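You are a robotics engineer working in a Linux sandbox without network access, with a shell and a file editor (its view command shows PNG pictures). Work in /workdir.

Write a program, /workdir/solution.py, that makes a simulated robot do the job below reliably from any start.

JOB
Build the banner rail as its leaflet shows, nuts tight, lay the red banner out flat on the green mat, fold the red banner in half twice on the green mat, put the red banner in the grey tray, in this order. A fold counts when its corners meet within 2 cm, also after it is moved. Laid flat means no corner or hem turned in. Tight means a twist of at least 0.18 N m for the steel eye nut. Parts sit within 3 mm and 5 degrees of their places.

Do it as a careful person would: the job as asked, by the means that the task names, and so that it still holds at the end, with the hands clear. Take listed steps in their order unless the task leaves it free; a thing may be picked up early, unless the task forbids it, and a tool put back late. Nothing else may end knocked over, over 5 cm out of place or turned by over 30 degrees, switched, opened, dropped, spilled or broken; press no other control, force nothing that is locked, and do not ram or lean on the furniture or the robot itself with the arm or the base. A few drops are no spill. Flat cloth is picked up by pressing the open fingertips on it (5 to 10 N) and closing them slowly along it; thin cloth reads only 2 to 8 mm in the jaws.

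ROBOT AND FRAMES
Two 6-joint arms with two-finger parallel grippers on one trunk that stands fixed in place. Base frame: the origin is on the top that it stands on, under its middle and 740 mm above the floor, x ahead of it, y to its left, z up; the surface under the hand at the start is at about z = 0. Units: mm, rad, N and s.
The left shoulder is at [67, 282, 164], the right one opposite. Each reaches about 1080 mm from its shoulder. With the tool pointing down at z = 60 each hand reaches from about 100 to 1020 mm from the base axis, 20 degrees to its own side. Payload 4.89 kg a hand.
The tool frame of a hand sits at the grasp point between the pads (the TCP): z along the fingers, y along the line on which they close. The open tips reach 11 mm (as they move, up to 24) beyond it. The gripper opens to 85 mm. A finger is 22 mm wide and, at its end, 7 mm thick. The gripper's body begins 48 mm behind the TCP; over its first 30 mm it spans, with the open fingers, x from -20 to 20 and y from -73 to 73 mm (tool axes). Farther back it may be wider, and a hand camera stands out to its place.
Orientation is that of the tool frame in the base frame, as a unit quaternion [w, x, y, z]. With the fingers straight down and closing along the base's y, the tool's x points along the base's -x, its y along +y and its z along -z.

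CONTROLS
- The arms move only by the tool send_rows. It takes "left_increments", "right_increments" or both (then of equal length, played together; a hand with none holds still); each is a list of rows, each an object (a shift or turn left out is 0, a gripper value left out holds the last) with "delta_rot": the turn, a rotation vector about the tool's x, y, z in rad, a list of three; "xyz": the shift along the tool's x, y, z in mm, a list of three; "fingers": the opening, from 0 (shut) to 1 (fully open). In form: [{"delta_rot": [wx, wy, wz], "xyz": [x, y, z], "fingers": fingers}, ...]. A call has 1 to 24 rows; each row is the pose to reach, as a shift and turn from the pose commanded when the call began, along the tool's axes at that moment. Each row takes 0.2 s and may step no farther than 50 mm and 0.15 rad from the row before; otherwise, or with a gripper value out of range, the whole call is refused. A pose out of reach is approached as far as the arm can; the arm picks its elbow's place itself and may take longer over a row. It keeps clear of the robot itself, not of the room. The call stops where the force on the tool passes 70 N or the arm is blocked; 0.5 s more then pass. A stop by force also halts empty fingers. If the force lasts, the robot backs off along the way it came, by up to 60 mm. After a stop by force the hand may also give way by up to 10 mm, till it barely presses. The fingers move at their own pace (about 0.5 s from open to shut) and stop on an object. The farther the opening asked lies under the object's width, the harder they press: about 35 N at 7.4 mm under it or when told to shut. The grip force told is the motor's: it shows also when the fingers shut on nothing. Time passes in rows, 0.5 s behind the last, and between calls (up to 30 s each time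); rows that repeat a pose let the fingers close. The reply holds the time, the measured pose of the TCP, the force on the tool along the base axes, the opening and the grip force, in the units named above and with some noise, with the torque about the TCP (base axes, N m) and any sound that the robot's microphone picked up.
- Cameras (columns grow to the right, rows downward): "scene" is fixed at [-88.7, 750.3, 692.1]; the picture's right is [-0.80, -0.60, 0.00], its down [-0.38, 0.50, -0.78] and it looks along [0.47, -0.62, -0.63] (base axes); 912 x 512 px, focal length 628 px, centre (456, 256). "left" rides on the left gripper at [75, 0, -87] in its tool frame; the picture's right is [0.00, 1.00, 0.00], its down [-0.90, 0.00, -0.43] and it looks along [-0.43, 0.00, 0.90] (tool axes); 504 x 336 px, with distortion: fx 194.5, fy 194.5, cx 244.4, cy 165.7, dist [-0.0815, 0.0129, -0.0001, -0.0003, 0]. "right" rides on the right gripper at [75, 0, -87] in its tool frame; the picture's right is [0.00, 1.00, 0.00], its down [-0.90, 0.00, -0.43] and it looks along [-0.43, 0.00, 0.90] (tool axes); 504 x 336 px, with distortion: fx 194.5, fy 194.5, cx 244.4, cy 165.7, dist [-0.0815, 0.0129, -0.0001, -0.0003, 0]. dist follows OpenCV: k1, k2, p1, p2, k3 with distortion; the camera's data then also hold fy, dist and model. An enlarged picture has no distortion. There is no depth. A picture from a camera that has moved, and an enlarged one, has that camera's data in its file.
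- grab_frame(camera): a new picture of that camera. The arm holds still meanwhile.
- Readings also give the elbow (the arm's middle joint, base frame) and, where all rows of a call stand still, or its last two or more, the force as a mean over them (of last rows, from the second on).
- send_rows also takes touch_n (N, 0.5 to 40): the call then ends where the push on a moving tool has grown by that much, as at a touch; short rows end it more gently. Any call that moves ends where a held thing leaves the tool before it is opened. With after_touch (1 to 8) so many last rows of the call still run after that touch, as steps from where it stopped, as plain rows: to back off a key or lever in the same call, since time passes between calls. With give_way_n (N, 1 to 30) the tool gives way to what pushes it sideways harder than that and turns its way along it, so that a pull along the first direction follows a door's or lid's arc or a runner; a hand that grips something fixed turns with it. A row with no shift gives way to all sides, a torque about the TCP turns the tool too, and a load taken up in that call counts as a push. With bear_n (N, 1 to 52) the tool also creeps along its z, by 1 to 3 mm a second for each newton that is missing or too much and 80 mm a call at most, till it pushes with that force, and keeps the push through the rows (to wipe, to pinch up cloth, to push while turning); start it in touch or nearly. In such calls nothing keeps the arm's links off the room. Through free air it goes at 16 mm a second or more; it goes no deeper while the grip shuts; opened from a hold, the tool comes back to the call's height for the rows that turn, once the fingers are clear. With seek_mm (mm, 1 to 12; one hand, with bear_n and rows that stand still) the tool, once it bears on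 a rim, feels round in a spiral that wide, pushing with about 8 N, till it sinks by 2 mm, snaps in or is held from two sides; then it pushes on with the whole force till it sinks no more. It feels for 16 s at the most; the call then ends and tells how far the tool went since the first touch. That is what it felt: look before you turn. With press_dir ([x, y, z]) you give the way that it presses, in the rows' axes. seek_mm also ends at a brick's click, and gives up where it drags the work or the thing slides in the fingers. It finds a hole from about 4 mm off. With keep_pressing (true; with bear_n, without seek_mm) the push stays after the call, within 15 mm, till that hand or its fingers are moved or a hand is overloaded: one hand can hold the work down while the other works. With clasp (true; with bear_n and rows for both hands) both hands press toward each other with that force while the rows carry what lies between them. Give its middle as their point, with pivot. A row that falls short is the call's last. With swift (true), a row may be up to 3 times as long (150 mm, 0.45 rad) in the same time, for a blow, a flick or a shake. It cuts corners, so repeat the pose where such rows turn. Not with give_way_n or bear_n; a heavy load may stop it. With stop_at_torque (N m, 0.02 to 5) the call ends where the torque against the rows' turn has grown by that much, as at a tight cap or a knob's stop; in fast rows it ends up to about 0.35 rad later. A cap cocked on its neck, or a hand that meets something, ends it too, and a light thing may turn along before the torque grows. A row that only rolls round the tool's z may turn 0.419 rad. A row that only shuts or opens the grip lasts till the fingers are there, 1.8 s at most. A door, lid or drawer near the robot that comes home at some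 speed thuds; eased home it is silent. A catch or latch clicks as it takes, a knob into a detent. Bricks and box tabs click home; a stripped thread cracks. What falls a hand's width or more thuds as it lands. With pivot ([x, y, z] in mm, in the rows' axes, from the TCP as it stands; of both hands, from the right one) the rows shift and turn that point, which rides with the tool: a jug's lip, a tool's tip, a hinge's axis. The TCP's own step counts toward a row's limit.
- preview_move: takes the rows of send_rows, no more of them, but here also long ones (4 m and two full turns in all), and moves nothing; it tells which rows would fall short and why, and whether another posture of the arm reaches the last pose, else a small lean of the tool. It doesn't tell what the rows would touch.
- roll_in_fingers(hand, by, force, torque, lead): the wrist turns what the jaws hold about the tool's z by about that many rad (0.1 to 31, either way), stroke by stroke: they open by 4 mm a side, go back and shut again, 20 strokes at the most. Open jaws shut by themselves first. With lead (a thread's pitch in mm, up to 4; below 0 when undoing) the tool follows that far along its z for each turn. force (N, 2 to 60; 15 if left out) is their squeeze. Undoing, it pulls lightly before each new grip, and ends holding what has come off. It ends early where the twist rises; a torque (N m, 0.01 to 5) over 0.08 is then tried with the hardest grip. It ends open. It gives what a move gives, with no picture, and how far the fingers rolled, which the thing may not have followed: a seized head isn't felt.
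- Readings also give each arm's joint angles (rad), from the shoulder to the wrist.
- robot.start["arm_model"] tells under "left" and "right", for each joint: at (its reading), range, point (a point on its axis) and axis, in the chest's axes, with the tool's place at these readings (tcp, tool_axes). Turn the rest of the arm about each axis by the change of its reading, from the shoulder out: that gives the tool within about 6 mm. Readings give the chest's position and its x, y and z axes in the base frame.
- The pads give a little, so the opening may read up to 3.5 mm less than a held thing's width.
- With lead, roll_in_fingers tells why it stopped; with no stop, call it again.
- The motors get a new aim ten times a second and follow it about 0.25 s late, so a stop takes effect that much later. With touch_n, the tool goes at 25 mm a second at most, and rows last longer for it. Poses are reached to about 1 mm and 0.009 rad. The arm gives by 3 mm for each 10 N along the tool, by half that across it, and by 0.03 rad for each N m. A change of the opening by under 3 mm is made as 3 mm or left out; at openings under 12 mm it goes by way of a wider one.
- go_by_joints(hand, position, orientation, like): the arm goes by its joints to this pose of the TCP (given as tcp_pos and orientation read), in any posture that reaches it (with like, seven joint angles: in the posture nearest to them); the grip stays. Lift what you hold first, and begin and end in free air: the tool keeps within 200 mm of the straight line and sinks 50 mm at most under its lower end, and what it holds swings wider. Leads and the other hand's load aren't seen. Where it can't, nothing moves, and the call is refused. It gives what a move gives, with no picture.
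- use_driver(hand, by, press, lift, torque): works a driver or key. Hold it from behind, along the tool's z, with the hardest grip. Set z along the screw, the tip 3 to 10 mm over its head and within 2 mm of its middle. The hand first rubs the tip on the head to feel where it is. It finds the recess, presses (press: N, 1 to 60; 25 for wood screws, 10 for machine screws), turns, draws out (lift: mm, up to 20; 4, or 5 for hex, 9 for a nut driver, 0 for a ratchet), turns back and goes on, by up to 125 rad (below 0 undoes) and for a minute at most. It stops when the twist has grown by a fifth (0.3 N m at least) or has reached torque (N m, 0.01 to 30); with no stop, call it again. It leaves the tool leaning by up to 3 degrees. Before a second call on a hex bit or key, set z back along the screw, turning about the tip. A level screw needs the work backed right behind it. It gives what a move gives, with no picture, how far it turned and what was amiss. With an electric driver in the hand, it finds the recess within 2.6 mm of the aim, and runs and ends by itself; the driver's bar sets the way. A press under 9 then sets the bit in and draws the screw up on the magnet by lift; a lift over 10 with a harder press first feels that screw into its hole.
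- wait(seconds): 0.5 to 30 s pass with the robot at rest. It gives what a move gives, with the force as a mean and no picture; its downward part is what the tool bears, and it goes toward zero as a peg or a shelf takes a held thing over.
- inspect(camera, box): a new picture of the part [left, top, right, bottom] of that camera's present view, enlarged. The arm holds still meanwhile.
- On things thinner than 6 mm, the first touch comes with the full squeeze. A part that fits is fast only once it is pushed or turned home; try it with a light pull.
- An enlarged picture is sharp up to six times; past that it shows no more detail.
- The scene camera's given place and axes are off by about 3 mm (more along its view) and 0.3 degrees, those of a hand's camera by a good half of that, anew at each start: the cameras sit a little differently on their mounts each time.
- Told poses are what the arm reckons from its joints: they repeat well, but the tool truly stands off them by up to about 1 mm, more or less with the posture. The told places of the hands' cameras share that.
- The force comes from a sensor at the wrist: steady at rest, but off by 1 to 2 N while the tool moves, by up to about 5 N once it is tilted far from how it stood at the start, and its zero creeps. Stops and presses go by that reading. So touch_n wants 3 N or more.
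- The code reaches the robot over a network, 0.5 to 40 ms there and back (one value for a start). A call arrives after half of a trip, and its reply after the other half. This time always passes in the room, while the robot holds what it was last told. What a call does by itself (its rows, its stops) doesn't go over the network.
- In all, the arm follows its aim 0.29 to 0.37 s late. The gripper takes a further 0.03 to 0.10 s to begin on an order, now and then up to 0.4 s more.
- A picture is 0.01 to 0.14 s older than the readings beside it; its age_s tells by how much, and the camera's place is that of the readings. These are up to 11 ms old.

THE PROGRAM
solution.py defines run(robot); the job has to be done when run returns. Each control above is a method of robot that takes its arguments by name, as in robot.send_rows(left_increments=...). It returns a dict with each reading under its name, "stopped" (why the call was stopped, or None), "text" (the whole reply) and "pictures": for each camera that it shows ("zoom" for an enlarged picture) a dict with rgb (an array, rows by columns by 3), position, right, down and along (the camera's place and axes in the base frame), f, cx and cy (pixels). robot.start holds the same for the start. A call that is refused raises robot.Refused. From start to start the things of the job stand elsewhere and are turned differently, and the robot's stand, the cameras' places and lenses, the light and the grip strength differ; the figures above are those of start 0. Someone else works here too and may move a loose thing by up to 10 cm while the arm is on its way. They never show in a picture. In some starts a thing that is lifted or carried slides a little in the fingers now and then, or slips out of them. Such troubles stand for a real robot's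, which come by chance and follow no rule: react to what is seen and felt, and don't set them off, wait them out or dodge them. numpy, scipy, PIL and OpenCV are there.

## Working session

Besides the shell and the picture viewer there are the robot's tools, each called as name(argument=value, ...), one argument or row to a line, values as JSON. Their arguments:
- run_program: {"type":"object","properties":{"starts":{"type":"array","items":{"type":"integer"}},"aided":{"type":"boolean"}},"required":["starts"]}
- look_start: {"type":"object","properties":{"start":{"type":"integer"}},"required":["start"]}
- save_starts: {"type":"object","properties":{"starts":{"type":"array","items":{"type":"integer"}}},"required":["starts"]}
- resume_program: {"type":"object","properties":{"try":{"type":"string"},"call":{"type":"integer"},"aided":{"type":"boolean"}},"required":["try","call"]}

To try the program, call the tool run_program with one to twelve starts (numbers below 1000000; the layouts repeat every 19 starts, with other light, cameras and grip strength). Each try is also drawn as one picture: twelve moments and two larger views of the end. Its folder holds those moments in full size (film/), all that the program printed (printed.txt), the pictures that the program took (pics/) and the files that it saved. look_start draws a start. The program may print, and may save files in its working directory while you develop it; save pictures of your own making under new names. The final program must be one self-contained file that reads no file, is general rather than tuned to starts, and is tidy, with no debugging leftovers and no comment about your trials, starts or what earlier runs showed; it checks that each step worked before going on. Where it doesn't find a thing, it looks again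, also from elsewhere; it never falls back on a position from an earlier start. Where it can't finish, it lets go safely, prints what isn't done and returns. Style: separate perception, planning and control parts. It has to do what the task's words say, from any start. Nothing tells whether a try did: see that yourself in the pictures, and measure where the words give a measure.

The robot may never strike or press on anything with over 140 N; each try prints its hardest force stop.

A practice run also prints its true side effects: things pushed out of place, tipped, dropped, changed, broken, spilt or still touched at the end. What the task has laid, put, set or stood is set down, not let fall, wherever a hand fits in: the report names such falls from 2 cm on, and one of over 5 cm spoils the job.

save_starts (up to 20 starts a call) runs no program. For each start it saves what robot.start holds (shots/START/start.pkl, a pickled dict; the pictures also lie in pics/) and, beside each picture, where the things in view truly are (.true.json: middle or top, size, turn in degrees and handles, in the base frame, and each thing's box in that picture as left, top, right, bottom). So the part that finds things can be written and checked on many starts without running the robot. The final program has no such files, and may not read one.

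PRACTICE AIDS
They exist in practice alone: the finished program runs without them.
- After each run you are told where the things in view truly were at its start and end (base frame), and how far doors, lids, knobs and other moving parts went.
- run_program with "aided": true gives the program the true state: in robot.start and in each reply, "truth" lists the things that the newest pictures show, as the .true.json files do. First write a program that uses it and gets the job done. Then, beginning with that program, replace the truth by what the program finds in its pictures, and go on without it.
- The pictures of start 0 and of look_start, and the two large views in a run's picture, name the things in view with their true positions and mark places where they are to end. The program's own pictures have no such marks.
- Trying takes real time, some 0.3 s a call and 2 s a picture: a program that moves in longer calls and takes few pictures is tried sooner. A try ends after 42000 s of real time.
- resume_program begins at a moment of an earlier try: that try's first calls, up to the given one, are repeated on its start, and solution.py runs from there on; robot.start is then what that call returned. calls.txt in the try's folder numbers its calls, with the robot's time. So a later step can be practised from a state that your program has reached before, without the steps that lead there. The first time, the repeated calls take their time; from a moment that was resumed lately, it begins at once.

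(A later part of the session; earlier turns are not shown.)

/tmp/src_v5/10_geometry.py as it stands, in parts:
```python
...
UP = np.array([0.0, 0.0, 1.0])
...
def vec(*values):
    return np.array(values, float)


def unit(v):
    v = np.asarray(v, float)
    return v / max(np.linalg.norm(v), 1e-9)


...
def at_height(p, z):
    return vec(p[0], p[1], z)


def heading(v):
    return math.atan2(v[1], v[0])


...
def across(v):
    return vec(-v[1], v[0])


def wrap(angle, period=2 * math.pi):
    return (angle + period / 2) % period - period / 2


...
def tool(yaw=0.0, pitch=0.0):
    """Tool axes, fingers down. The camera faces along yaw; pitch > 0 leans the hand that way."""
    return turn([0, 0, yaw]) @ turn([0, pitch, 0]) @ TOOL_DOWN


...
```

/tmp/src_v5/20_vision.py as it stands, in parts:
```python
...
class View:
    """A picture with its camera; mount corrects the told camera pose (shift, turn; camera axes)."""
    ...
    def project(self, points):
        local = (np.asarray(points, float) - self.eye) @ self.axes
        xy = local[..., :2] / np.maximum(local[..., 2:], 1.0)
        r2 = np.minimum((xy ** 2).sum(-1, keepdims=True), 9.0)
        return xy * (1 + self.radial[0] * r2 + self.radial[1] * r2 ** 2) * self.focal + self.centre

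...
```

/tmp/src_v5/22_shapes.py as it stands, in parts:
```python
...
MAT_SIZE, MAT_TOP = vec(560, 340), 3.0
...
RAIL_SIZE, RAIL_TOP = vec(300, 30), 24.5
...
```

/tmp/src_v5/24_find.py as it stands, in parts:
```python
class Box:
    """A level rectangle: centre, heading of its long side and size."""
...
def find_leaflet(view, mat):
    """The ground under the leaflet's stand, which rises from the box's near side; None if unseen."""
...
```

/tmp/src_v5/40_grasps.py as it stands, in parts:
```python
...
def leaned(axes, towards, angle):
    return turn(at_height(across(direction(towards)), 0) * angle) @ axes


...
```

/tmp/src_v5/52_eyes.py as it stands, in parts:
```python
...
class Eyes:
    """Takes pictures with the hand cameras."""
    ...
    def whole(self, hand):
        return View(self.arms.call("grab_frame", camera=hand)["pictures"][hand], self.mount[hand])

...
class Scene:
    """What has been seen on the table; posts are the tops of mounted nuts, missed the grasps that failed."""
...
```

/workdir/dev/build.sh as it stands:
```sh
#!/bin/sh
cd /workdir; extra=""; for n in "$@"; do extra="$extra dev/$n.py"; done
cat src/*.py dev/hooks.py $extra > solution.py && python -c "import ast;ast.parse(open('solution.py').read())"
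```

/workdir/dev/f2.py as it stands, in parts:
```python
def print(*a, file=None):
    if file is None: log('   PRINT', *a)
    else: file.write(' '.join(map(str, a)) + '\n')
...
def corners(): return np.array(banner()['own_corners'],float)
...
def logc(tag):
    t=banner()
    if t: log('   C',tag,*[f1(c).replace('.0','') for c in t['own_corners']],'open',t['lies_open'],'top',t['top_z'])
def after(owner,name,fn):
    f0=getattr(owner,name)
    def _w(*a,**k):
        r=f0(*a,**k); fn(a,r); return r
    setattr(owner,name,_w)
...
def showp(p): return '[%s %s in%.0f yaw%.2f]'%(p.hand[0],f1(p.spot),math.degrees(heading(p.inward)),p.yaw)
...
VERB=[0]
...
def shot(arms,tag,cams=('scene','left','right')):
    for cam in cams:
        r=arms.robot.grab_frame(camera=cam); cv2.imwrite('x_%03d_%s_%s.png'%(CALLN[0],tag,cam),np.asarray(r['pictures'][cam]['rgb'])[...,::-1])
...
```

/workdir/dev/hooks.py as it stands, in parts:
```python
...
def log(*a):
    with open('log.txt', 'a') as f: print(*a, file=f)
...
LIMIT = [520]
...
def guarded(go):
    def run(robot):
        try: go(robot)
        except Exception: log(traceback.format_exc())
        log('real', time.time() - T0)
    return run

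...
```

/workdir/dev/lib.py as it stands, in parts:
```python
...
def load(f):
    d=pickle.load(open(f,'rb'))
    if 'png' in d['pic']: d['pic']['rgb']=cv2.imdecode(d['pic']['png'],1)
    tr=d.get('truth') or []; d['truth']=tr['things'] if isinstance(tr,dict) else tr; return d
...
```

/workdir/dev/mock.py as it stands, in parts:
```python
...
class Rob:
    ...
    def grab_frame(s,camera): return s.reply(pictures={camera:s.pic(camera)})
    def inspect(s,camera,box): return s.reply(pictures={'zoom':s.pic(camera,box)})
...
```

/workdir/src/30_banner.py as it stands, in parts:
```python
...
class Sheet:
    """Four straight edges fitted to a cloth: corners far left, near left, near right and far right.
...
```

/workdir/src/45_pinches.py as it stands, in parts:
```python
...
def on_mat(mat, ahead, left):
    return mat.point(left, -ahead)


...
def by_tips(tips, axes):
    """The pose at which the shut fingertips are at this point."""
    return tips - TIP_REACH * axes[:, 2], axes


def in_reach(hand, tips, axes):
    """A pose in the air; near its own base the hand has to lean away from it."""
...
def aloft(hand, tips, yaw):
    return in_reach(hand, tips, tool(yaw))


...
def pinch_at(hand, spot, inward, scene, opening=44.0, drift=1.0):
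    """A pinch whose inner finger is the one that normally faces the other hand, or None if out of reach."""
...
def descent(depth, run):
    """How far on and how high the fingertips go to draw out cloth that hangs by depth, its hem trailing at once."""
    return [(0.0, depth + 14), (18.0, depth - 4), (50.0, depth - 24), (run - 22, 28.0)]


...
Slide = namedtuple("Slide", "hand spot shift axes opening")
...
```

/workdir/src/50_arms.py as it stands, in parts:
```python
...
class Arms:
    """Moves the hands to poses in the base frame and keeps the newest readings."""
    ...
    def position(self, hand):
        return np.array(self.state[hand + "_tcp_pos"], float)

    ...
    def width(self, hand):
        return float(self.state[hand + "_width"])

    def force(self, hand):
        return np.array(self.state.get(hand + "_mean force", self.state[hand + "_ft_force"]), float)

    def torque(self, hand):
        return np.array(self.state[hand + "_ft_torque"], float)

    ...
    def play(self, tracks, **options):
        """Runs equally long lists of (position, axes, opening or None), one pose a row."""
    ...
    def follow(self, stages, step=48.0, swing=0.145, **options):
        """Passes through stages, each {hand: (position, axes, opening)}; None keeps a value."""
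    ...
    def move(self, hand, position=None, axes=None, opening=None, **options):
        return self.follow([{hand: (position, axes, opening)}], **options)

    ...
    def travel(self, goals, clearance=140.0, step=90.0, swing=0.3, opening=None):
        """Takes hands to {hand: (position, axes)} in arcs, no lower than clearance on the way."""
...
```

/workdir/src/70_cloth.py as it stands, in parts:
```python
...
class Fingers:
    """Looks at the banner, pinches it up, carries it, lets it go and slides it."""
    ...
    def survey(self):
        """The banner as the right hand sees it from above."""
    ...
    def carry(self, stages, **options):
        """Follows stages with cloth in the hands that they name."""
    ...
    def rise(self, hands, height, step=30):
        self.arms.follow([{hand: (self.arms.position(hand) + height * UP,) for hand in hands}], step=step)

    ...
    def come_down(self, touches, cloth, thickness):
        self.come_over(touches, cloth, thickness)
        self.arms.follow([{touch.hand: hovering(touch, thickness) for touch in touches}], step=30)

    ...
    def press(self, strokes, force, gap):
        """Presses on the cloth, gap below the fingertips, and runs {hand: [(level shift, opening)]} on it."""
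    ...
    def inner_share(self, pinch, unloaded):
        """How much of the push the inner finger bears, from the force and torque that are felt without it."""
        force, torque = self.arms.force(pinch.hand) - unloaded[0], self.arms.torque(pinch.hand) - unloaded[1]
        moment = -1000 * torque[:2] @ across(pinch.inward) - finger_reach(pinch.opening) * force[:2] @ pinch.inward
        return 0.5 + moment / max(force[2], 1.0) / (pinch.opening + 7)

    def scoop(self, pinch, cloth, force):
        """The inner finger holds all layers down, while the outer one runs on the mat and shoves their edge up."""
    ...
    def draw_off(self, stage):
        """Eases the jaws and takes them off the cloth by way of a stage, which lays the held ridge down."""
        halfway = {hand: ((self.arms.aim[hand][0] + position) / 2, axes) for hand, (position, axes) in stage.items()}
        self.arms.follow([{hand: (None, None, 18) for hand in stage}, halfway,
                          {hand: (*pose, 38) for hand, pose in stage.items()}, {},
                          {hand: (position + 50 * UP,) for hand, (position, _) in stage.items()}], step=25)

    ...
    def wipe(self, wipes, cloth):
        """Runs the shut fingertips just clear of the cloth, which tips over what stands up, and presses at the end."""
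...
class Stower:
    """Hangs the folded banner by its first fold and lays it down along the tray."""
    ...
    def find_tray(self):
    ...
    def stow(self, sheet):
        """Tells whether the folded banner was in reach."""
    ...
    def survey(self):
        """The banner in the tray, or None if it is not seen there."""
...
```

```bash
cd /workdir; cat > dev/g8.py <<'EOF'
def setup(robot):
    arms=Arms(robot); eyes=Eyes(arms); scene=Scene()
    view=eyes.whole('right')
    t=[t for t in TRUTH['now'] if t['name']=='green mat'][0]
    scene.mat=mat=Box(t['top'][:2],math.pi/2,MAT_SIZE)
    scene.leaflet=arms.leaflet=find_leaflet(view,mat)
    scene.rail=Box(on_mat(mat,0,335),0,RAIL_SIZE)
    return arms,eyes,scene,Fingers(arms,eyes,scene)
def side(arms,point,tag,radius=150):
    if 'sv' not in TRUTH: TRUTH['sv']=View(arms.robot.grab_frame(camera='scene')['pictures']['scene'],np.zeros(6))
    px=TRUTH['sv'].project(np.array([point+radius*vec(i,j,k) for i in(-1,1) for j in(-1,1) for k in (-.8,.8)]))
    r=arms.robot.inspect(camera='scene',box=[*np.clip(px.min(0),0,None).tolist(),*np.minimum(px.max(0),(911,511)).tolist()])
    cv2.imwrite('x_%03d_%s_side.png'%(CALLN[0],tag),np.asarray(r['pictures']['zoom']['rgb'])[...,::-1])
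def edge_pinch(sheet, scene, opening=54.0, along=45.0):
    far_left, near_left, near_right, far_right = sheet.corners
    inward = unit(near_left - near_right)
    return pinch_at("right", near_right + inward * (opening / 2 - 7) + unit(far_right - near_right) * along, inward, scene, opening)
def _scooped(a,r):
    arms=a[0].arms; log('   = WID%.1f'%arms.width('right')); shot(arms,'scoop',('right',)); side(arms,arms.position('right')-20*UP,'scoop',70)
after(Fingers,'scoop',_scooped)
after(Fingers,'inner_share',lambda a,r:log('   = share %.2f'%r))
def _carried(a,r):
    arms=a[0].arms; p=arms.position('right')
    if p[2]>200: side(arms,p-130*UP,'hang'); shot(arms,'hang',('right',))
    elif p[1]<-380: shot(arms,'laid',('right',))
after(Fingers,'carry',_carried)
def go(robot):
    arms,eyes,scene,fingers=setup(robot)
    log([t for t in TRUTH['now'] if t['name']=='red banner'])
    sheet=Sheet(fingers.survey(),scene.mat); st=Stower(arms,eyes,scene,fingers)
    Stower.GRIP,Stower.FORCE=(54,45),18.
    st.stow(sheet); st.survey()
LIMIT[0]=1000
run=guarded(go)
EOF
dev/build.sh f2 g8; grep -n "" runs/039_start191/calls.txt | sed -n 68,78p | cut -c1-150
```

```text
68:68 124.8 s send_rows
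69:69 126.6 s send_rows
70:70 129.9 s send_rows
71:71 131.3 s send_rows
72:72 131.3 s inspect
73:73 134.2 s send_rows
74:74 134.2 s grab_frame
75:75 137.4 s send_rows
76:76 137.4 s inspect
77:77 138.4 s send_rows
78:78 139.3 s send_rows
```

resume_program(
  try="039_start191",
  call=72,
  aided=true,
)

```text
start 191: the program ran to its end; ended at 162 s after 27 calls; force stops 1, the hardest at 90 N; side effects: none; picture: runs/040_start191/film.png
truly, at the start (base frame, mm): black clamp strip middle [274.0, 326.0, 5.0], turned 2.0 degrees; white nylon spacer middle [481.0, 351.0, 5.0], turned 51.0 degrees; white nylon spacer middle [385.0, 391.0, 5.0], turned -67.0 degrees; steel eye nut middle [201.0, 441.0, 8.0], turned -91.0 degrees; steel eye nut middle [267.0, 393.0, 8.0], turned -107.0 degrees; red banner middle [366.0, -69.0, 24.0], its own corners [[283.0, -182.0, 4.0], [388.0, -138.0, 4.0], [530.0, -93.0, 4.0], [363.0, -4.0, 37.0]], 23% lying open; green mat top [372.0, -100.0, 3.0], turned -90.0 degrees; banner rail leaflet middle [648.0, 215.0, 133.0], turned -91.0 degrees; banner rail middle [372.0, 235.0, 29.0], turned 0.0 degrees
truly, at the end (base frame, mm): black clamp strip middle [274.0, 326.0, 5.0], turned 2.0 degrees; white nylon spacer middle [481.0, 351.0, 5.0], turned 51.0 degrees; white nylon spacer middle [385.0, 391.0, 5.0], turned -67.0 degrees; steel eye nut middle [201.0, 441.0, 8.0], turned -91.0 degrees; steel eye nut middle [267.0, 393.0, 8.0], turned -107.0 degrees; red banner middle [409.0, -549.0, 10.0], its own corners [[514.0, -600.0, 10.0], [475.0, -602.0, 5.0], [512.0, -608.0, 5.0], [507.0, -608.0, 9.0]], 26% lying open; green mat top [372.0, -100.0, 3.0], turned -90.0 degrees; grey tray top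 [387.0, -535.0, 4.0], turned -96.0 degrees; banner rail middle [372.0, 235.0, 29.0], turned 0.0 degrees; grey tray middle [387.0, -535.0, 18.0], turned -96.0 degrees; banner rail leaflet middle [648.0, 215.0, 133.0], turned -91.0 degrees
```

```bash
cd /workdir; cut -c1-230 runs/040_start191/log.txt; ls runs/040_start191; cat dev/pk.py
```

```text
1   pic 001___init__
2   pic 002___init__
3   pic 003_setup
[{'name': 'red banner', 'centre': [316.0, -72.0, 7.0], 'corners': [[252.0, 42.0, 4.0], [246.0, -174.0, 6.0], [387.0, -177.0, 4.0], [387.0, 40.0, 14.0]], 'top_z': 22.0, 'own_corners': [[257.0, -181.0, 9.0], [249.0, -173.0, 4.0], [2
4 132.3 look_over<survey  l(402.4,339.6,279.4) F(0.4,0.4,-0.3) T0.02 j-0.16 w44.5 r(352.3,-100.4,369.8) F(0.4,-0.4,-0.5) T0.00 j0.52 w44.7 
5   pic 004_survey
   C survey (257,-181,9) (249,-173,4) (246,-174,6) (247,-169,7) open 0.26 top 22.0
   = STEP survey area 0.27/S16
   = sheet sides (222.1,140.8,220.9,143.4) gaps (2.8,1.2,6.0,3.0) dents (1.9,1.5,2.2,2.2) skew 5 (396.3,44.0) (255.5,44.0) (248.5,-176.8) (391.9,-178.0)
   = STOW
6 134.5 look_over<find_tray  l(402.7,339.5,279.7) F(0.1,0.3,-0.2) T0.03 j-0.17 w44.5 r(410.7,-530.2,338.6) F(0.3,-0.3,-0.1) T-0.01 j-0.68 w44.7 
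7   pic 005_find_tray
8 136.6 come_over<come_down  l(402.5,339.7,279.7) F(0.3,0.3,-0.4) T0.02 j-0.17 w54.3 r(293.5,-156.6,98.1) F(0.6,0.9,0.8) T-0.01 j0.49 w54.9 
   C v (257,-181,9) (249,-173,4) (246,-174,6) (247,-169,7) open 0.26 top 22.0
9   pic 006_expect_unmoved
10 137.7 come_down<scoop  r(294.3,-156.3,44.4) F(0.1,0.1,-0.4) T0.00 j0.48 w54.9 
   C v (257,-181,9) (249,-173,4) (246,-174,6) (247,-169,7) open 0.26 top 22.0
11 138.6 scoop<stow  r(293.8,-156.8,44.6) F(0.4,-1.3,0.2) T0.01 j0.45 w54.9 
   C v (257,-181,9) (249,-173,4) (246,-174,6) (247,-169,7) open 0.26 top 22.0
12 141.4 press<scoop bear_n=18 r(294.6,-155.0,24.2) F(-1.4,-1.7,12.4) T-0.01 j0.46 w56.4 
   C v (257,-181,9) (249,-173,4) (246,-174,6) (248,-169,7) open 0.26 top 22.0
   = share 0.32
13 143.4 scoop<stow bear_n=18 r(295.8,-132.8,30.1) F(0.1,-0.2,2.1) T0.02 j0.43 w8.8 STOP the force on the tool passed its limit at 90 
   C v (263,-139,25) (262,-133,10) (253,-140,12) (257,-140,17) open 0.24 top 36.0
14 144.4 rise<scoop  r(295.3,-133.1,54.0) F(0.7,0.6,-0.1) T0.02 j0.43 w8.8 
   C v (262,-139,49) (262,-132,30) (252,-140,37) (256,-140,41) open 0.24 top 58.0
   = WID8.8
15 147.7 carry<stow  r(300.7,41.0,283.6) F(0.4,0.0,-1.5) T-0.01 j0.86 w8.3 
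   C v (267,33,280) (270,36,257) (258,29,267) (261,31,271) open 0.09 top 286.0
16 153.0 stow<go  r(329.2,-552.7,283.1) F(1.1,-0.4,-0.9) T-0.08 j-2.33 w7.5 
   C v (335,-585,276) (330,-581,251) (334,-595,262) (334,-592,266) open 0.1 top 286.0
17   pic 007_stow
18 158.1 carry<stow  r(487.4,-568.6,39.7) F(-0.9,1.0,0.2) T0.02 j-2.00 w7.3 
   C v (493,-600,30) (479,-599,11) (487,-610,16) (487,-607,21) open 0.23 top 43.0
   C laid (493,-600,30) (479,-599,11) (487,-610,16) (487,-607,21) open 0.23 top 43.0
19 160.2 draw_off<stow  r(506.7,-571.1,112.6) F(-0.2,0.3,0.5) T-0.01 j-1.98 w38.5 
   C v (514,-600,10) (475,-602,5) (512,-608,5) (507,-608,9) open 0.26 top 31.0
20 162.3 look_over<survey  l(402.6,339.6,279.7) F(0.3,0.0,-0.6) T0.01 j-0.17 w44.5 r(436.5,-531.9,300.1) F(-0.4,0.4,-1.1) T-0.02 j-0.64 w44.5 
21   pic 008_survey
   C tray (514,-600,10) (475,-602,5) (512,-608,5) (507,-608,9) open 0.26 top 31.0
   = END/S39
real 1352.3752620220184
001___init__.pkl
002___init__.pkl
003_setup.pkl
004_survey.pkl
005_find_tray.pkl
006_expect_unmoved.pkl
007_stow.pkl
008_survey.pkl
calls.txt
film
film.png
log.txt
pics
printed.txt
solution.py
x_014_scoop_right.png
x_014_scoop_side.png
x_015_hang_right.png
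x_015_hang_side.png
x_018_laid_right.png
import sys,cv2,numpy as np,glob,os,pickle
def sheet(files,cols=3,scale=1.0,out='/workdir/view/a.png'):
    ims=[]
    for f in files:
        if f.endswith('.pkl'):
            d=pickle.load(open(f,'rb')); im=(cv2.imdecode(d['pic']['png'],1) if 'png' in d['pic'] else d['pic']['rgb'])[:,:,::-1].copy()
        else: im=cv2.imread(f)
        im=cv2.resize(im,(int(504*scale),int(504*scale*im.shape[0]/im.shape[1])),interpolation=cv2.INTER_AREA if scale<=1 else cv2.INTER_CUBIC)
        tag=[p for p in f.split('/') if 'start' in p]
        cv2.putText(im,(tag[0].split('start')[1] if tag else '')+' '+os.path.basename(f)[:-4],(4,14),0,0.45,(0,255,255),1)
        ims.append(im)
    H=max(i.shape[0] for i in ims)
    ims=[np.pad(i,((0,H-i.shape[0]),(0,0),(0,0))) for i in ims]
    while len(ims)%cols: ims.append(ims[0]*0)
    cv2.imwrite(out,np.vstack([np.hstack(ims[i:i+cols]) for i in range(0,len(ims),cols)]))
if __name__=='__main__':
    sheet(sys.argv[3:],int(sys.argv[1]),float(sys.argv[2]))
```

```bash
cd /workdir; R=runs/040_start191; python dev/pk.py 3 1 $R/x_014_scoop_right.png $R/x_014_scoop_side.png $R/x_015_hang_side.png $R/x_015_hang_right.png $R/x_018_laid_right.png $R/008_survey.pkl; python - <<'EOF'
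import pickle
d=pickle.load(open('/workdir/runs/040_start191/008_survey.pkl','rb'))
print([t for t in d['truth'] if t['name']=='red banner'])
EOF
```

```text
[{'name': 'red banner', 'centre': [409.0, -549.0, 10.0], 'corners': [[297.0, -487.0, 24.0], [296.0, -614.0, 5.0], [512.0, -608.0, 5.0], [512.0, -486.0, 22.0]], 'top_z': 31.0, 'own_corners': [[514.0, -600.0, 10.0], [475.0, -602.0, 5.0], [512.0, -608.0, 5.0], [507.0, -608.0, 9.0]], 'lies_open': 0.26}]
```

View /workdir/view/a.png

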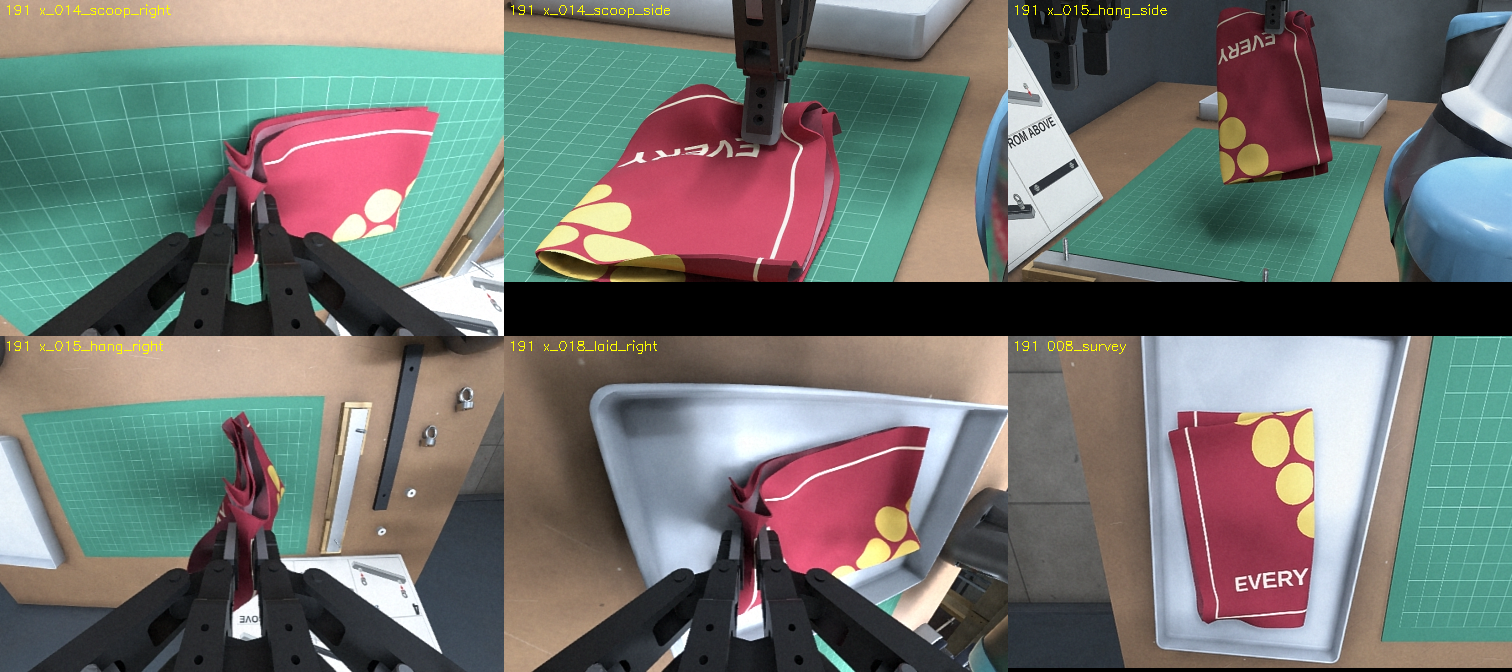

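```bash
cd /workdir; grep -h "passed its limit" runs/03[6-9]*/log.txt runs/030*/log.txt runs/028*/log.txt | sed -E 's/^[0-9]+ [0-9.]+ ([a-z_<]+).* (w[0-9.]+) STOP.*limit at ([0-9]+).*/\1 \2 \3/' | sort | uniq -c | sort -k4 -n | tail -30; grep -c "press<pinch" runs/03[6-9]*/log.txt | awk -F: '{s+=$2} END {print s}'
python - <<'EOF'
s=open('/workdir/dev/g8.py').read()
s=s[:s.index('def go(robot)')]+'''
def release(self,stage):
    arms=self.arms; tray=self.scene.tray; p,r=arms.aim['right']; out=tray.basis[0]
    tips=self.tips('right'); axes=leaned(r,tray.angle,-0.35)
    arms.follow([{'right':by_tips(at_height(tips,14),axes)}],step=25); logc('upright')
    W=56
    self.press({'right':[(out*s*W/2*DRIFT,W*s) for s in (.25,.5,.75,1,1)]},5.0,8); logc('opened'); shot(arms,'opened',('right',))
    self.rise(['right'],50); logc('off'); shot(arms,'off',('right',))
Fingers.draw_off=release
DRIFT=1.0
def go(robot):
    arms,eyes,scene,fingers=setup(robot)
    sheet=Sheet(fingers.survey(),scene.mat); st=Stower(arms,eyes,scene,fingers)
    Stower.GRIP,Stower.FORCE=(52,50),10.
    st.stow(sheet); cloth=st.survey(); tray=scene.tray; out=tray.basis[0]
    c=corners()[:,:2]; end=c[np.argmax(c@out)]+across(out)*14+out*6
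    axes=tool(tray.angle)
    fingers.wipe([Slide('right',end-out*60,out*60,axes,0.0)],None); st.survey()
LIMIT[0]=1000
run=guarded(go)
'''
open('/workdir/dev/g8.py','w').write(s)
EOF
grep -n "^def leaned" -A6 src/*.py; dev/build.sh f2 g8
```

```text
      1 press<slide w30.0 84
346
src/40_grasps.py:47:def leaned(axes, towards, angle):
src/40_grasps.py-48-    return turn(at_height(across(direction(towards)), 0) * angle) @ axes
src/40_grasps.py-49-
src/40_grasps.py-50-
src/40_grasps.py-51-def reach_margin(hand, position, axes):
src/40_grasps.py-52-    """How far a pose lies within the ring round the arm's base in which the wrist can be."""
src/40_grasps.py-53-    radius = norm((position - WRIST_TO_TCP * axes[:, 2])[:2] - ARM_BASE[hand])
```

resume_program(
  try="039_start191",
  call=72,
  aided=true,
)

```text
start 191: the program ran to its end; ended at 174 s after 37 calls; force stops 0; side effects: none; picture: runs/041_start191/film.png
truly, at the start (base frame, mm): black clamp strip middle [274.0, 326.0, 5.0], turned 2.0 degrees; white nylon spacer middle [481.0, 351.0, 5.0], turned 51.0 degrees; white nylon spacer middle [385.0, 391.0, 5.0], turned -67.0 degrees; steel eye nut middle [201.0, 441.0, 8.0], turned -91.0 degrees; steel eye nut middle [267.0, 393.0, 8.0], turned -107.0 degrees; red banner middle [366.0, -69.0, 24.0], its own corners [[283.0, -182.0, 4.0], [388.0, -138.0, 4.0], [530.0, -93.0, 4.0], [363.0, -4.0, 37.0]], 23% lying open; green mat top [372.0, -100.0, 3.0], turned -90.0 degrees; banner rail leaflet middle [648.0, 215.0, 133.0], turned -91.0 degrees; banner rail middle [372.0, 235.0, 29.0], turned 0.0 degrees
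truly, at the end (base frame, mm): black clamp strip middle [274.0, 326.0, 5.0], turned 2.0 degrees; white nylon spacer middle [481.0, 351.0, 5.0], turned 51.0 degrees; white nylon spacer middle [385.0, 391.0, 5.0], turned -67.0 degrees; steel eye nut middle [201.0, 441.0, 8.0], turned -91.0 degrees; steel eye nut middle [267.0, 393.0, 8.0], turned -107.0 degrees; red banner middle [380.0, -549.0, 15.0], its own corners [[524.0, -613.0, 5.0], [312.0, -591.0, 7.0], [447.0, -626.0, 5.0], [465.0, -606.0, 5.0]], 27% lying open; green mat top [372.0, -100.0, 3.0], turned -90.0 degrees; grey tray top [395.0, -536.0, 4.0], turned -95.0 degrees; banner rail middle [372.0, 235.0, 29.0], turned 0.0 degrees; grey tray middle [395.0, -536.0, 18.0], turned -95.0 degrees; banner rail leaflet middle [648.0, 215.0, 133.0], turned -91.0 degrees
```

```bash
cd /workdir; R=$(ls -d runs/* | tail -1); awk '/come_down<scoop/{f=1} f' $R/log.txt | cut -c1-200; python dev/pk.py 3 1 $R/x_*_scoop_right.png $R/x_*_laid_right.png $R/x_*_opened_right.png $R/x_*_off_right.png $(ls $R/*survey.pkl | tail -2)
```

```text
10 137.7 come_down<scoop  r(299.2,-158.2,44.8) F(0.0,0.2,-0.4) T0.00 j0.47 w52.8 
   C v (257,-181,9) (249,-173,4) (246,-174,6) (247,-169,7) open 0.26 top 22.0
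11 138.6 scoop<stow  r(299.3,-158.1,44.6) F(-0.1,-0.8,0.1) T0.00 j0.44 w52.8 
   C v (257,-181,9) (249,-173,4) (246,-174,6) (247,-169,7) open 0.26 top 22.0
12 141.4 press<scoop bear_n=10 r(299.6,-156.8,24.5) F(-0.7,-0.9,5.0) T0.01 j0.44 w53.6 
   C v (257,-180,9) (249,-173,4) (246,-174,6) (248,-169,7) open 0.26 top 22.0
   = share 0.57
13 143.5 scoop<stow bear_n=10 r(300.9,-131.9,30.0) F(0.4,-1.2,2.5) T0.01 j0.42 w11.2 
   C v (277,-153,21) (260,-147,4) (267,-143,37) (266,-141,38) open 0.23 top 38.0
14 145.7 rise<scoop  r(302.1,-130.8,53.2) F(0.4,0.2,-0.2) T0.00 j0.42 w11.2 
   C v (271,-146,40) (245,-146,4) (254,-136,46) (256,-132,50) open 0.25 top 56.0
   = WID11.2
15 148.8 carry<stow  r(307.2,42.9,283.3) F(0.0,0.3,-1.0) T-0.03 j0.86 w11.2 
   C v (275,22,277) (290,34,99) (259,28,258) (261,21,270) open 0.11 top 285.0
16 153.1 stow<go  r(329.9,-548.0,281.0) F(0.0,-0.4,-1.0) T0.00 j-2.31 w11.2 
   C v (351,-582,269) (343,-574,80) (399,-592,92) (391,-598,143) open 0.12 top 277.0
17   pic 007_stow
18 158.4 carry<stow  r(487.9,-564.9,41.1) F(-0.9,0.7,0.1) T0.03 j-1.99 w11.2 
   C v (505,-602,20) (300,-589,7) (435,-625,5) (453,-604,5) open 0.26 top 51.0
19 159.7 release<stow  r(479.1,-564.2,38.8) F(-0.1,-0.4,0.4) T0.00 j-2.10 w11.2 
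   C v (503,-601,28) (303,-589,7) (438,-625,5) (456,-605,5) open 0.25 top 51.0
   C upright (503,-601,28) (303,-589,7) (438,-625,5) (456,-605,5) open 0.25 top 51.0
20 162.6 press<release bear_n=5 r(507.6,-567.2,28.0) F(-1.6,0.4,0.0) T-0.01 j-2.07 w56.4 
   C v (524,-613,5) (312,-591,7) (447,-626,5) (465,-606,5) open 0.27 top 50.0
   C opened (524,-613,5) (312,-591,7) (447,-626,5) (465,-606,5) open 0.27 top 50.0
21 163.6 rise<release  r(507.4,-567.6,77.8) F(0.5,-0.3,0.2) T-0.02 j-2.07 w56.4 
   C v (524,-613,5) (312,-591,7) (447,-626,5) (465,-606,5) open 0.27 top 50.0
   C off (524,-613,5) (312,-591,7) (447,-626,5) (465,-606,5) open 0.27 top 50.0
22 165.7 look_over<survey  l(402.1,339.8,279.3) F(0.1,0.3,-0.1) T0.01 j-0.16 w44.5 r(436.6,-532.4,299.6) F(-0.2,-0.1,-0.1) T-0.02 j-0.64 w44.7 
23   pic 008_survey
   C tray (524,-613,5) (312,-591,7) (447,-626,5) (465,-606,5) open 0.27 top 50.0
   = END/S213
24 167.3 come_over<wipe  l(402.1,340.0,280.3) F(0.0,-0.1,-0.4) T0.03 j-0.16 w20.3 r(471.9,-593.4,102.5) F(0.0,-1.0,0.2) T0.00 j-0.60 w19.5 
25 169.3 wipe<go  r(531.3,-599.0,30.4) F(-0.7,0.0,0.3) T0.01 j-0.52 w0.0 
26 171.0 press<wipe bear_n=8 r(531.9,-599.9,29.3) F(-0.9,-1.2,6.4) T0.00 j-0.52 w0.0 
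27 172.0 wipe<go  r(531.6,-599.7,78.4) F(0.5,-0.5,-0.5) T-0.01 j-0.52 w29.9 
28 173.5 look_over<survey  l(401.8,340.6,280.1) F(-0.2,-0.3,-0.5) T0.03 j-0.16 w44.5 r(436.4,-532.7,299.3) F(0.0,0.0,-0.1) T-0.02 j-0.64 w43.9 
29   pic 009_survey
   C tray (524,-613,5) (312,-591,7) (447,-626,5) (465,-606,5) open 0.27 top 50.0
   = END/S213
real 288.55734157562256
```

View /workdir/view/a.png

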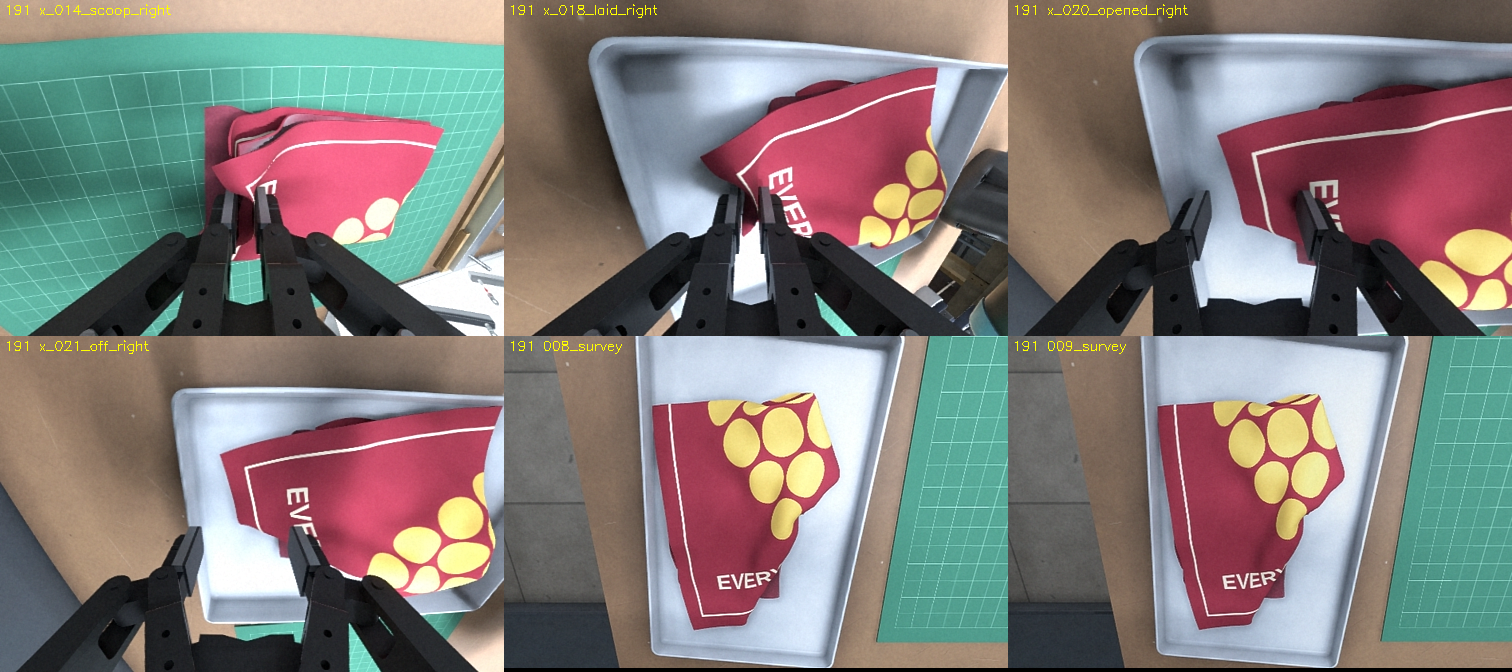

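```bash
cd /workdir; python - <<'EOF'
s=open('/workdir/dev/g8.py').read()
s=s[:s.index('def edge_pinch')]+'''
def edge_pinch(sheet, scene, opening=54.0, along=45.0):
    far_left, near_left, near_right, far_right = sheet.corners
    left = unit(far_left - far_right); inward = across(left)
    return pinch_at("right", far_right + inward * (opening / 2 - 5) + left * along, inward, scene, opening)
def _scooped(a,r):
    arms=a[0].arms; log('   = WID%.1f'%arms.width('right')); shot(arms,'scoop',('right',)); side(arms,arms.position('right')-20*UP,'scoop',90)
after(Fingers,'scoop',_scooped)
after(Fingers,'inner_share',lambda a,r:log('   = share %.2f'%r))
def _carried(a,r):
    arms=a[0].arms; p=arms.position('right')
    if p[2]>170: side(arms,p-90*UP,'hang'); shot(arms,'hang',('right',))
    elif p[1]<-380: shot(arms,'laid',('right',))
after(Fingers,'carry',_carried)
def stow(self, sheet):
    fingers, scene = self.fingers, self.scene
    self.find_tray()
    pinch = edge_pinch(sheet, scene, *self.GRIP); log(showp(pinch))
    fingers.scoop(pinch, sheet.cloth, self.FORCE)
    here, aside = fingers.tips("right")[:2], (sheet.cloth.centre - pinch.spot) @ across(pinch.inward)
    def over_tray(run, height, tilt):
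        way = -across(scene.tray.basis[0])
        yaw = pinch.yaw + wrap(heading(-way) - heading(pinch.inward))
        return {"right": in_reach("right", at_height(scene.tray.xy + way * run + across(way) * aside, height), leaned(tool(yaw), heading(way), tilt))}
    fingers.carry([{"right": aloft("right", at_height(here + pinch.inward * run, height), pinch.yaw)}
                   for run, height in ((20, 75), (55, 125), (90, 195))], step=30)
    self.arms.travel(over_tray(-75, 195, 0.3), 195, 40, 0.145)
    fingers.carry([over_tray(-75, 165, 0.5), {"rows": 2}] + [over_tray(run - 75, height, tilt) for (run, height), tilt in zip(descent(112, 135),(0.5,0.5,0.45,0.35))] + [over_tray(50, 18, 0.35)], step=20)
    fingers.draw_off(over_tray(62, 42, 0.35))
Stower.stow=stow
def go(robot):
    arms,eyes,scene,fingers=setup(robot); VERB[0]=1
    sheet=Sheet(fingers.survey(),scene.mat); st=Stower(arms,eyes,scene,fingers)
    Stower.GRIP,Stower.FORCE=(54,98),13.
    st.stow(sheet); cloth=st.survey()
LIMIT[0]=1000
run=guarded(go)
'''
open('/workdir/dev/g8.py','w').write(s)
EOF
dev/build.sh f2 g8
cat > dev/last.sh <<'EOF'
#!/bin/sh
cd /workdir; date; R=$(ls -d runs/* | tail -1); awk '/come_down<scoop/{f=1} f' $R/log.txt | cut -c1-200; python dev/pk.py 3 1 $R/x_*.png $(ls $R/*survey.pkl | tail -1)
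EOF
chmod +x dev/last.sh
```

```text
(no output)
```

resume_program(
  try="039_start191",
  call=72,
  aided=true,
)

```text
start 191: the program ran to its end; ended at 160 s after 27 calls; force stops 0; side effects: none; picture: runs/042_start191/film.png
truly, at the start (base frame, mm): black clamp strip middle [274.0, 326.0, 5.0], turned 2.0 degrees; white nylon spacer middle [481.0, 351.0, 5.0], turned 51.0 degrees; white nylon spacer middle [385.0, 391.0, 5.0], turned -67.0 degrees; steel eye nut middle [201.0, 441.0, 8.0], turned -91.0 degrees; steel eye nut middle [267.0, 393.0, 8.0], turned -107.0 degrees; red banner middle [366.0, -69.0, 24.0], its own corners [[283.0, -182.0, 4.0], [388.0, -138.0, 4.0], [530.0, -93.0, 4.0], [363.0, -4.0, 37.0]], 23% lying open; green mat top [372.0, -100.0, 3.0], turned -90.0 degrees; banner rail leaflet middle [648.0, 215.0, 133.0], turned -91.0 degrees; banner rail middle [372.0, 235.0, 29.0], turned 0.0 degrees
truly, at the end (base frame, mm): black clamp strip middle [274.0, 326.0, 5.0], turned 2.0 degrees; white nylon spacer middle [481.0, 351.0, 5.0], turned 51.0 degrees; white nylon spacer middle [385.0, 391.0, 5.0], turned -67.0 degrees; steel eye nut middle [201.0, 441.0, 8.0], turned -91.0 degrees; steel eye nut middle [267.0, 393.0, 8.0], turned -107.0 degrees; red banner middle [385.0, -542.0, 19.0], its own corners [[286.0, -484.0, 7.0], [367.0, -508.0, 5.0], [364.0, -473.0, 10.0], [293.0, -462.0, 5.0]], 22% lying open; green mat top [372.0, -100.0, 3.0], turned -90.0 degrees; grey tray top [387.0, -535.0, 4.0], turned -96.0 degrees; banner rail middle [372.0, 235.0, 29.0], turned 0.0 degrees; grey tray middle [387.0, -535.0, 18.0], turned -96.0 degrees; banner rail leaflet middle [648.0, 215.0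, 133.0], turned -91.0 degrees
```

```bash
/workdir/dev/last.sh
```

```text
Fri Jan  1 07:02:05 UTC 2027
10 138.6 come_down<scoop  r(372.2,-77.8,44.5) F(-0.7,-0.2,0.0) T0.01 j-1.01 w54.9 
   C v (257,-181,9) (249,-173,4) (246,-174,6) (247,-169,7) open 0.26 top 22.0
11 139.4 scoop<stow  r(372.6,-77.9,44.5) F(0.2,0.2,-0.2) T-0.01 j-1.03 w54.9 
   C v (257,-181,9) (249,-173,4) (246,-174,6) (247,-169,7) open 0.26 top 22.0
12 142.3 press<scoop bear_n=13 r(372.1,-78.1,24.2) F(-0.3,-1.5,8.2) T-0.02 j-1.03 w55.6 
   C v (256,-181,9) (249,-173,4) (246,-174,6) (247,-169,7) open 0.26 top 22.0
   = share 0.80
13 143.8 scoop<stow bear_n=13 r(371.7,-78.0,24.2) F(0.1,-3.6,12.8) T-0.02 j-1.03 w55.6 
   C v (256,-181,9) (249,-173,4) (246,-174,6) (247,-169,7) open 0.26 top 22.0
   = share 0.51
14 145.8 scoop<stow bear_n=13 r(346.8,-76.6,28.8) F(2.8,-0.9,10.2) T-0.05 j-1.06 w3.9 
   C v (250,-170,9) (243,-165,4) (239,-165,6) (240,-160,7) open 0.21 top 34.0
15 147.1 rise<scoop  r(346.7,-76.4,54.1) F(-0.7,0.2,0.3) T-0.05 j-1.05 w3.6 
   C v (250,-166,9) (240,-164,4) (237,-164,6) (238,-159,7) open 0.21 top 52.0
   = WID3.6
16 149.4 carry<stow  r(251.5,-75.1,219.2) F(-0.3,-0.1,-0.7) T-0.04 j-0.84 w3.6 
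   C v (245,-143,91) (284,-129,63) (269,-124,64) (262,-126,68) open 0.11 top 217.0
17 152.8 stow<go  r(385.6,-465.4,217.5) F(0.0,0.3,-0.3) T0.05 j-0.68 w3.6 
   C v (320,-442,87) (353,-501,58) (340,-471,56) (329,-451,59) open 0.13 top 216.0
18 156.6 carry<stow  r(372.5,-590.2,40.7) F(0.8,1.1,3.9) T0.08 j-0.97 w3.6 
   C v (295,-484,6) (366,-510,5) (373,-480,7) (305,-463,5) open 0.2 top 54.0
   C laid (295,-484,6) (366,-510,5) (373,-480,7) (305,-463,5) open 0.2 top 54.0
19 158.7 draw_off<stow  r(371.2,-602.0,114.6) F(-0.6,0.6,-0.7) T-0.05 j-0.98 w37.7 
   C v (286,-484,7) (367,-508,5) (364,-473,10) (293,-462,5) open 0.22 top 48.0
20 160.3 look_over<survey  l(402.2,340.0,280.2) F(0.2,0.5,-0.5) T0.02 j-0.17 w44.5 r(439.1,-533.3,299.8) F(-0.1,-0.2,1.1) T-0.01 j-0.64 w43.7 
21   pic 007_survey
   C tray (286,-484,7) (367,-508,5) (364,-473,10) (293,-462,5) open 0.22 top 48.0
   = END/S87
real 248.09286189079285
```

View /workdir/view/a.png

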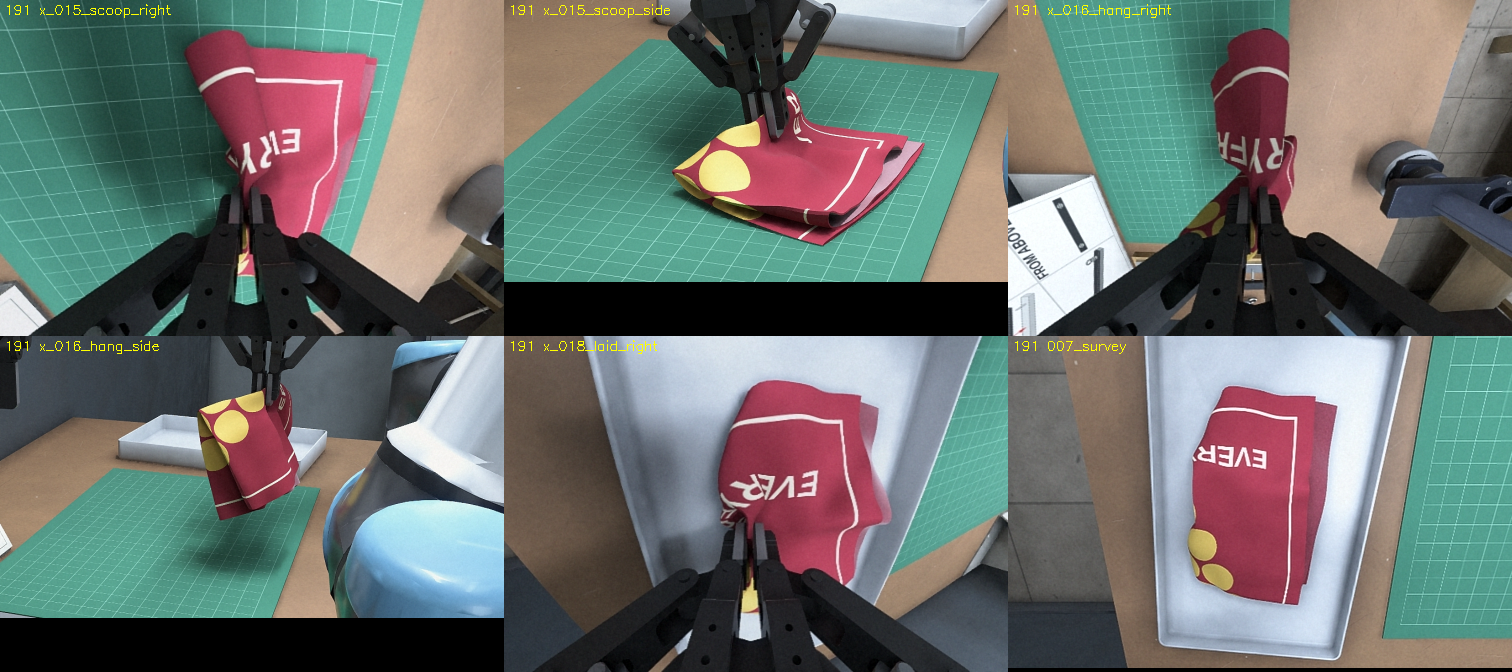

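```bash
cd /workdir; cp dev/g8.py dev/g8_spine2.py; python - <<'EOF'
s=open('/workdir/dev/g8.py').read()
s=s[:s.index('def edge_pinch')]+'''
def edge_pinch(sheet, scene, opening=54.0, along=45.0):
    far_left, near_left, near_right, far_right = sheet.corners
    inward = unit(near_left - near_right)
    return pinch_at("right", near_right + inward * (opening / 2 - 7) + unit(far_right - near_right) * along, inward, scene, opening)
def scoop(self, pinch, cloth, force):
    arms, hand, step = self.arms, pinch.hand, 3.3
    def astride(opening):
        return leaned(pinch.axes, heading(-pinch.inward), min(step / (opening + 7), 0.2))
    self.come_down([pinch], cloth, 22)
    arms.move(hand, None, astride(pinch.opening))
    unloaded = arms.force(hand), arms.torque(hand)
    self.press({hand: []}, force, 22)
    for _ in range(5):
        share = self.inner_share(pinch, unloaded)
        if 0.18 < share < 0.45: break
        step += np.clip(2 * (share - 0.32), -0.9, 0.9)
        arms.play({hand: [(arms.aim[hand][0], astride(pinch.opening), None)] * 4}, bear_n=force)
    w0=pinch.opening
    for part in ((47,40,40),(33,26,26),(20,15,15)):
        arms.play({hand: [(arms.aim[hand][0] + at_height(pinch.inward, 0) * (w0 - w) / 2, astride(w), w) for w in part]}, bear_n=force); w0=part[-1]
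        shot(arms,'w%d'%w0,('right',))
    arms.follow([{hand:(arms.position(hand)+1.5*UP,)},{hand:(arms.position(hand)+2.5*UP,None,0),'rows':3}])
    self.rise([hand], 25, 13)
Fingers.scoop=scoop
def _scooped(a,r):
    arms=a[0].arms; log('   = WID%.1f'%arms.width('right')); shot(arms,'scoop',('right',))
after(Fingers,'scoop',_scooped)
after(Fingers,'inner_share',lambda a,r:log('   = share %.2f'%r))
def release(self,stage):
    arms=self.arms; tray=self.scene.tray; p,r=arms.aim['right']; out=tray.basis[0]
    tips=self.tips('right'); axes=leaned(r,tray.angle,-0.35)
    arms.follow([{'right':by_tips(at_height(tips,14),axes)}],step=25); logc('upright')
    W=60
    self.press({'right':[(out*s*W/2*DRIFT,W*s) for s in (.25,.5,.75,1,1)]},5.0,8); logc('opened'); shot(arms,'opened',('right',))
    self.rise(['right'],50); logc('off')
Fingers.draw_off=release
DRIFT=0.4
def go(robot):
    arms,eyes,scene,fingers=setup(robot); VERB[0]=1
    sheet=Sheet(fingers.survey(),scene.mat); st=Stower(arms,eyes,scene,fingers)
    Stower.GRIP,Stower.FORCE=(54,45),18.
    st.stow(sheet); cloth=st.survey()
LIMIT[0]=1000
run=guarded(go)
'''
open('/workdir/dev/g8.py','w').write(s)
EOF
dev/build.sh f2 g8
```

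```text
(no output)
```

resume_program(
  try="039_start191",
  call=72,
  aided=true,
)

```text
start 191: the program ran to its end; ended at 174 s after 31 calls; force stops 0; side effects: none; picture: runs/043_start191/film.png
truly, at the start (base frame, mm): black clamp strip middle [274.0, 326.0, 5.0], turned 2.0 degrees; white nylon spacer middle [481.0, 351.0, 5.0], turned 51.0 degrees; white nylon spacer middle [385.0, 391.0, 5.0], turned -67.0 degrees; steel eye nut middle [201.0, 441.0, 8.0], turned -91.0 degrees; steel eye nut middle [267.0, 393.0, 8.0], turned -107.0 degrees; red banner middle [366.0, -69.0, 24.0], its own corners [[283.0, -182.0, 4.0], [388.0, -138.0, 4.0], [530.0, -93.0, 4.0], [363.0, -4.0, 37.0]], 23% lying open; green mat top [372.0, -100.0, 3.0], turned -90.0 degrees; banner rail leaflet middle [648.0, 215.0, 133.0], turned -91.0 degrees; banner rail middle [372.0, 235.0, 29.0], turned 0.0 degrees
truly, at the end (base frame, mm): black clamp strip middle [274.0, 326.0, 5.0], turned 2.0 degrees; white nylon spacer middle [481.0, 351.0, 5.0], turned 51.0 degrees; white nylon spacer middle [385.0, 391.0, 5.0], turned -67.0 degrees; steel eye nut middle [201.0, 441.0, 8.0], turned -91.0 degrees; steel eye nut middle [267.0, 393.0, 8.0], turned -107.0 degrees; red banner middle [411.0, -550.0, 10.0], its own corners [[513.0, -602.0, 23.0], [496.0, -601.0, 5.0], [504.0, -609.0, 10.0], [505.0, -611.0, 15.0]], 25% lying open; green mat top [372.0, -100.0, 3.0], turned -90.0 degrees; grey tray top [387.0, -535.0, 4.0], turned -96.0 degrees; banner rail middle [372.0, 235.0, 29.0], turned 0.0 degrees; grey tray middle [387.0, -535.0, 18.0], turned -96.0 degrees; banner rail leaflet middle [648.0, 215.0, 133.0], turned -91.0 degrees
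```

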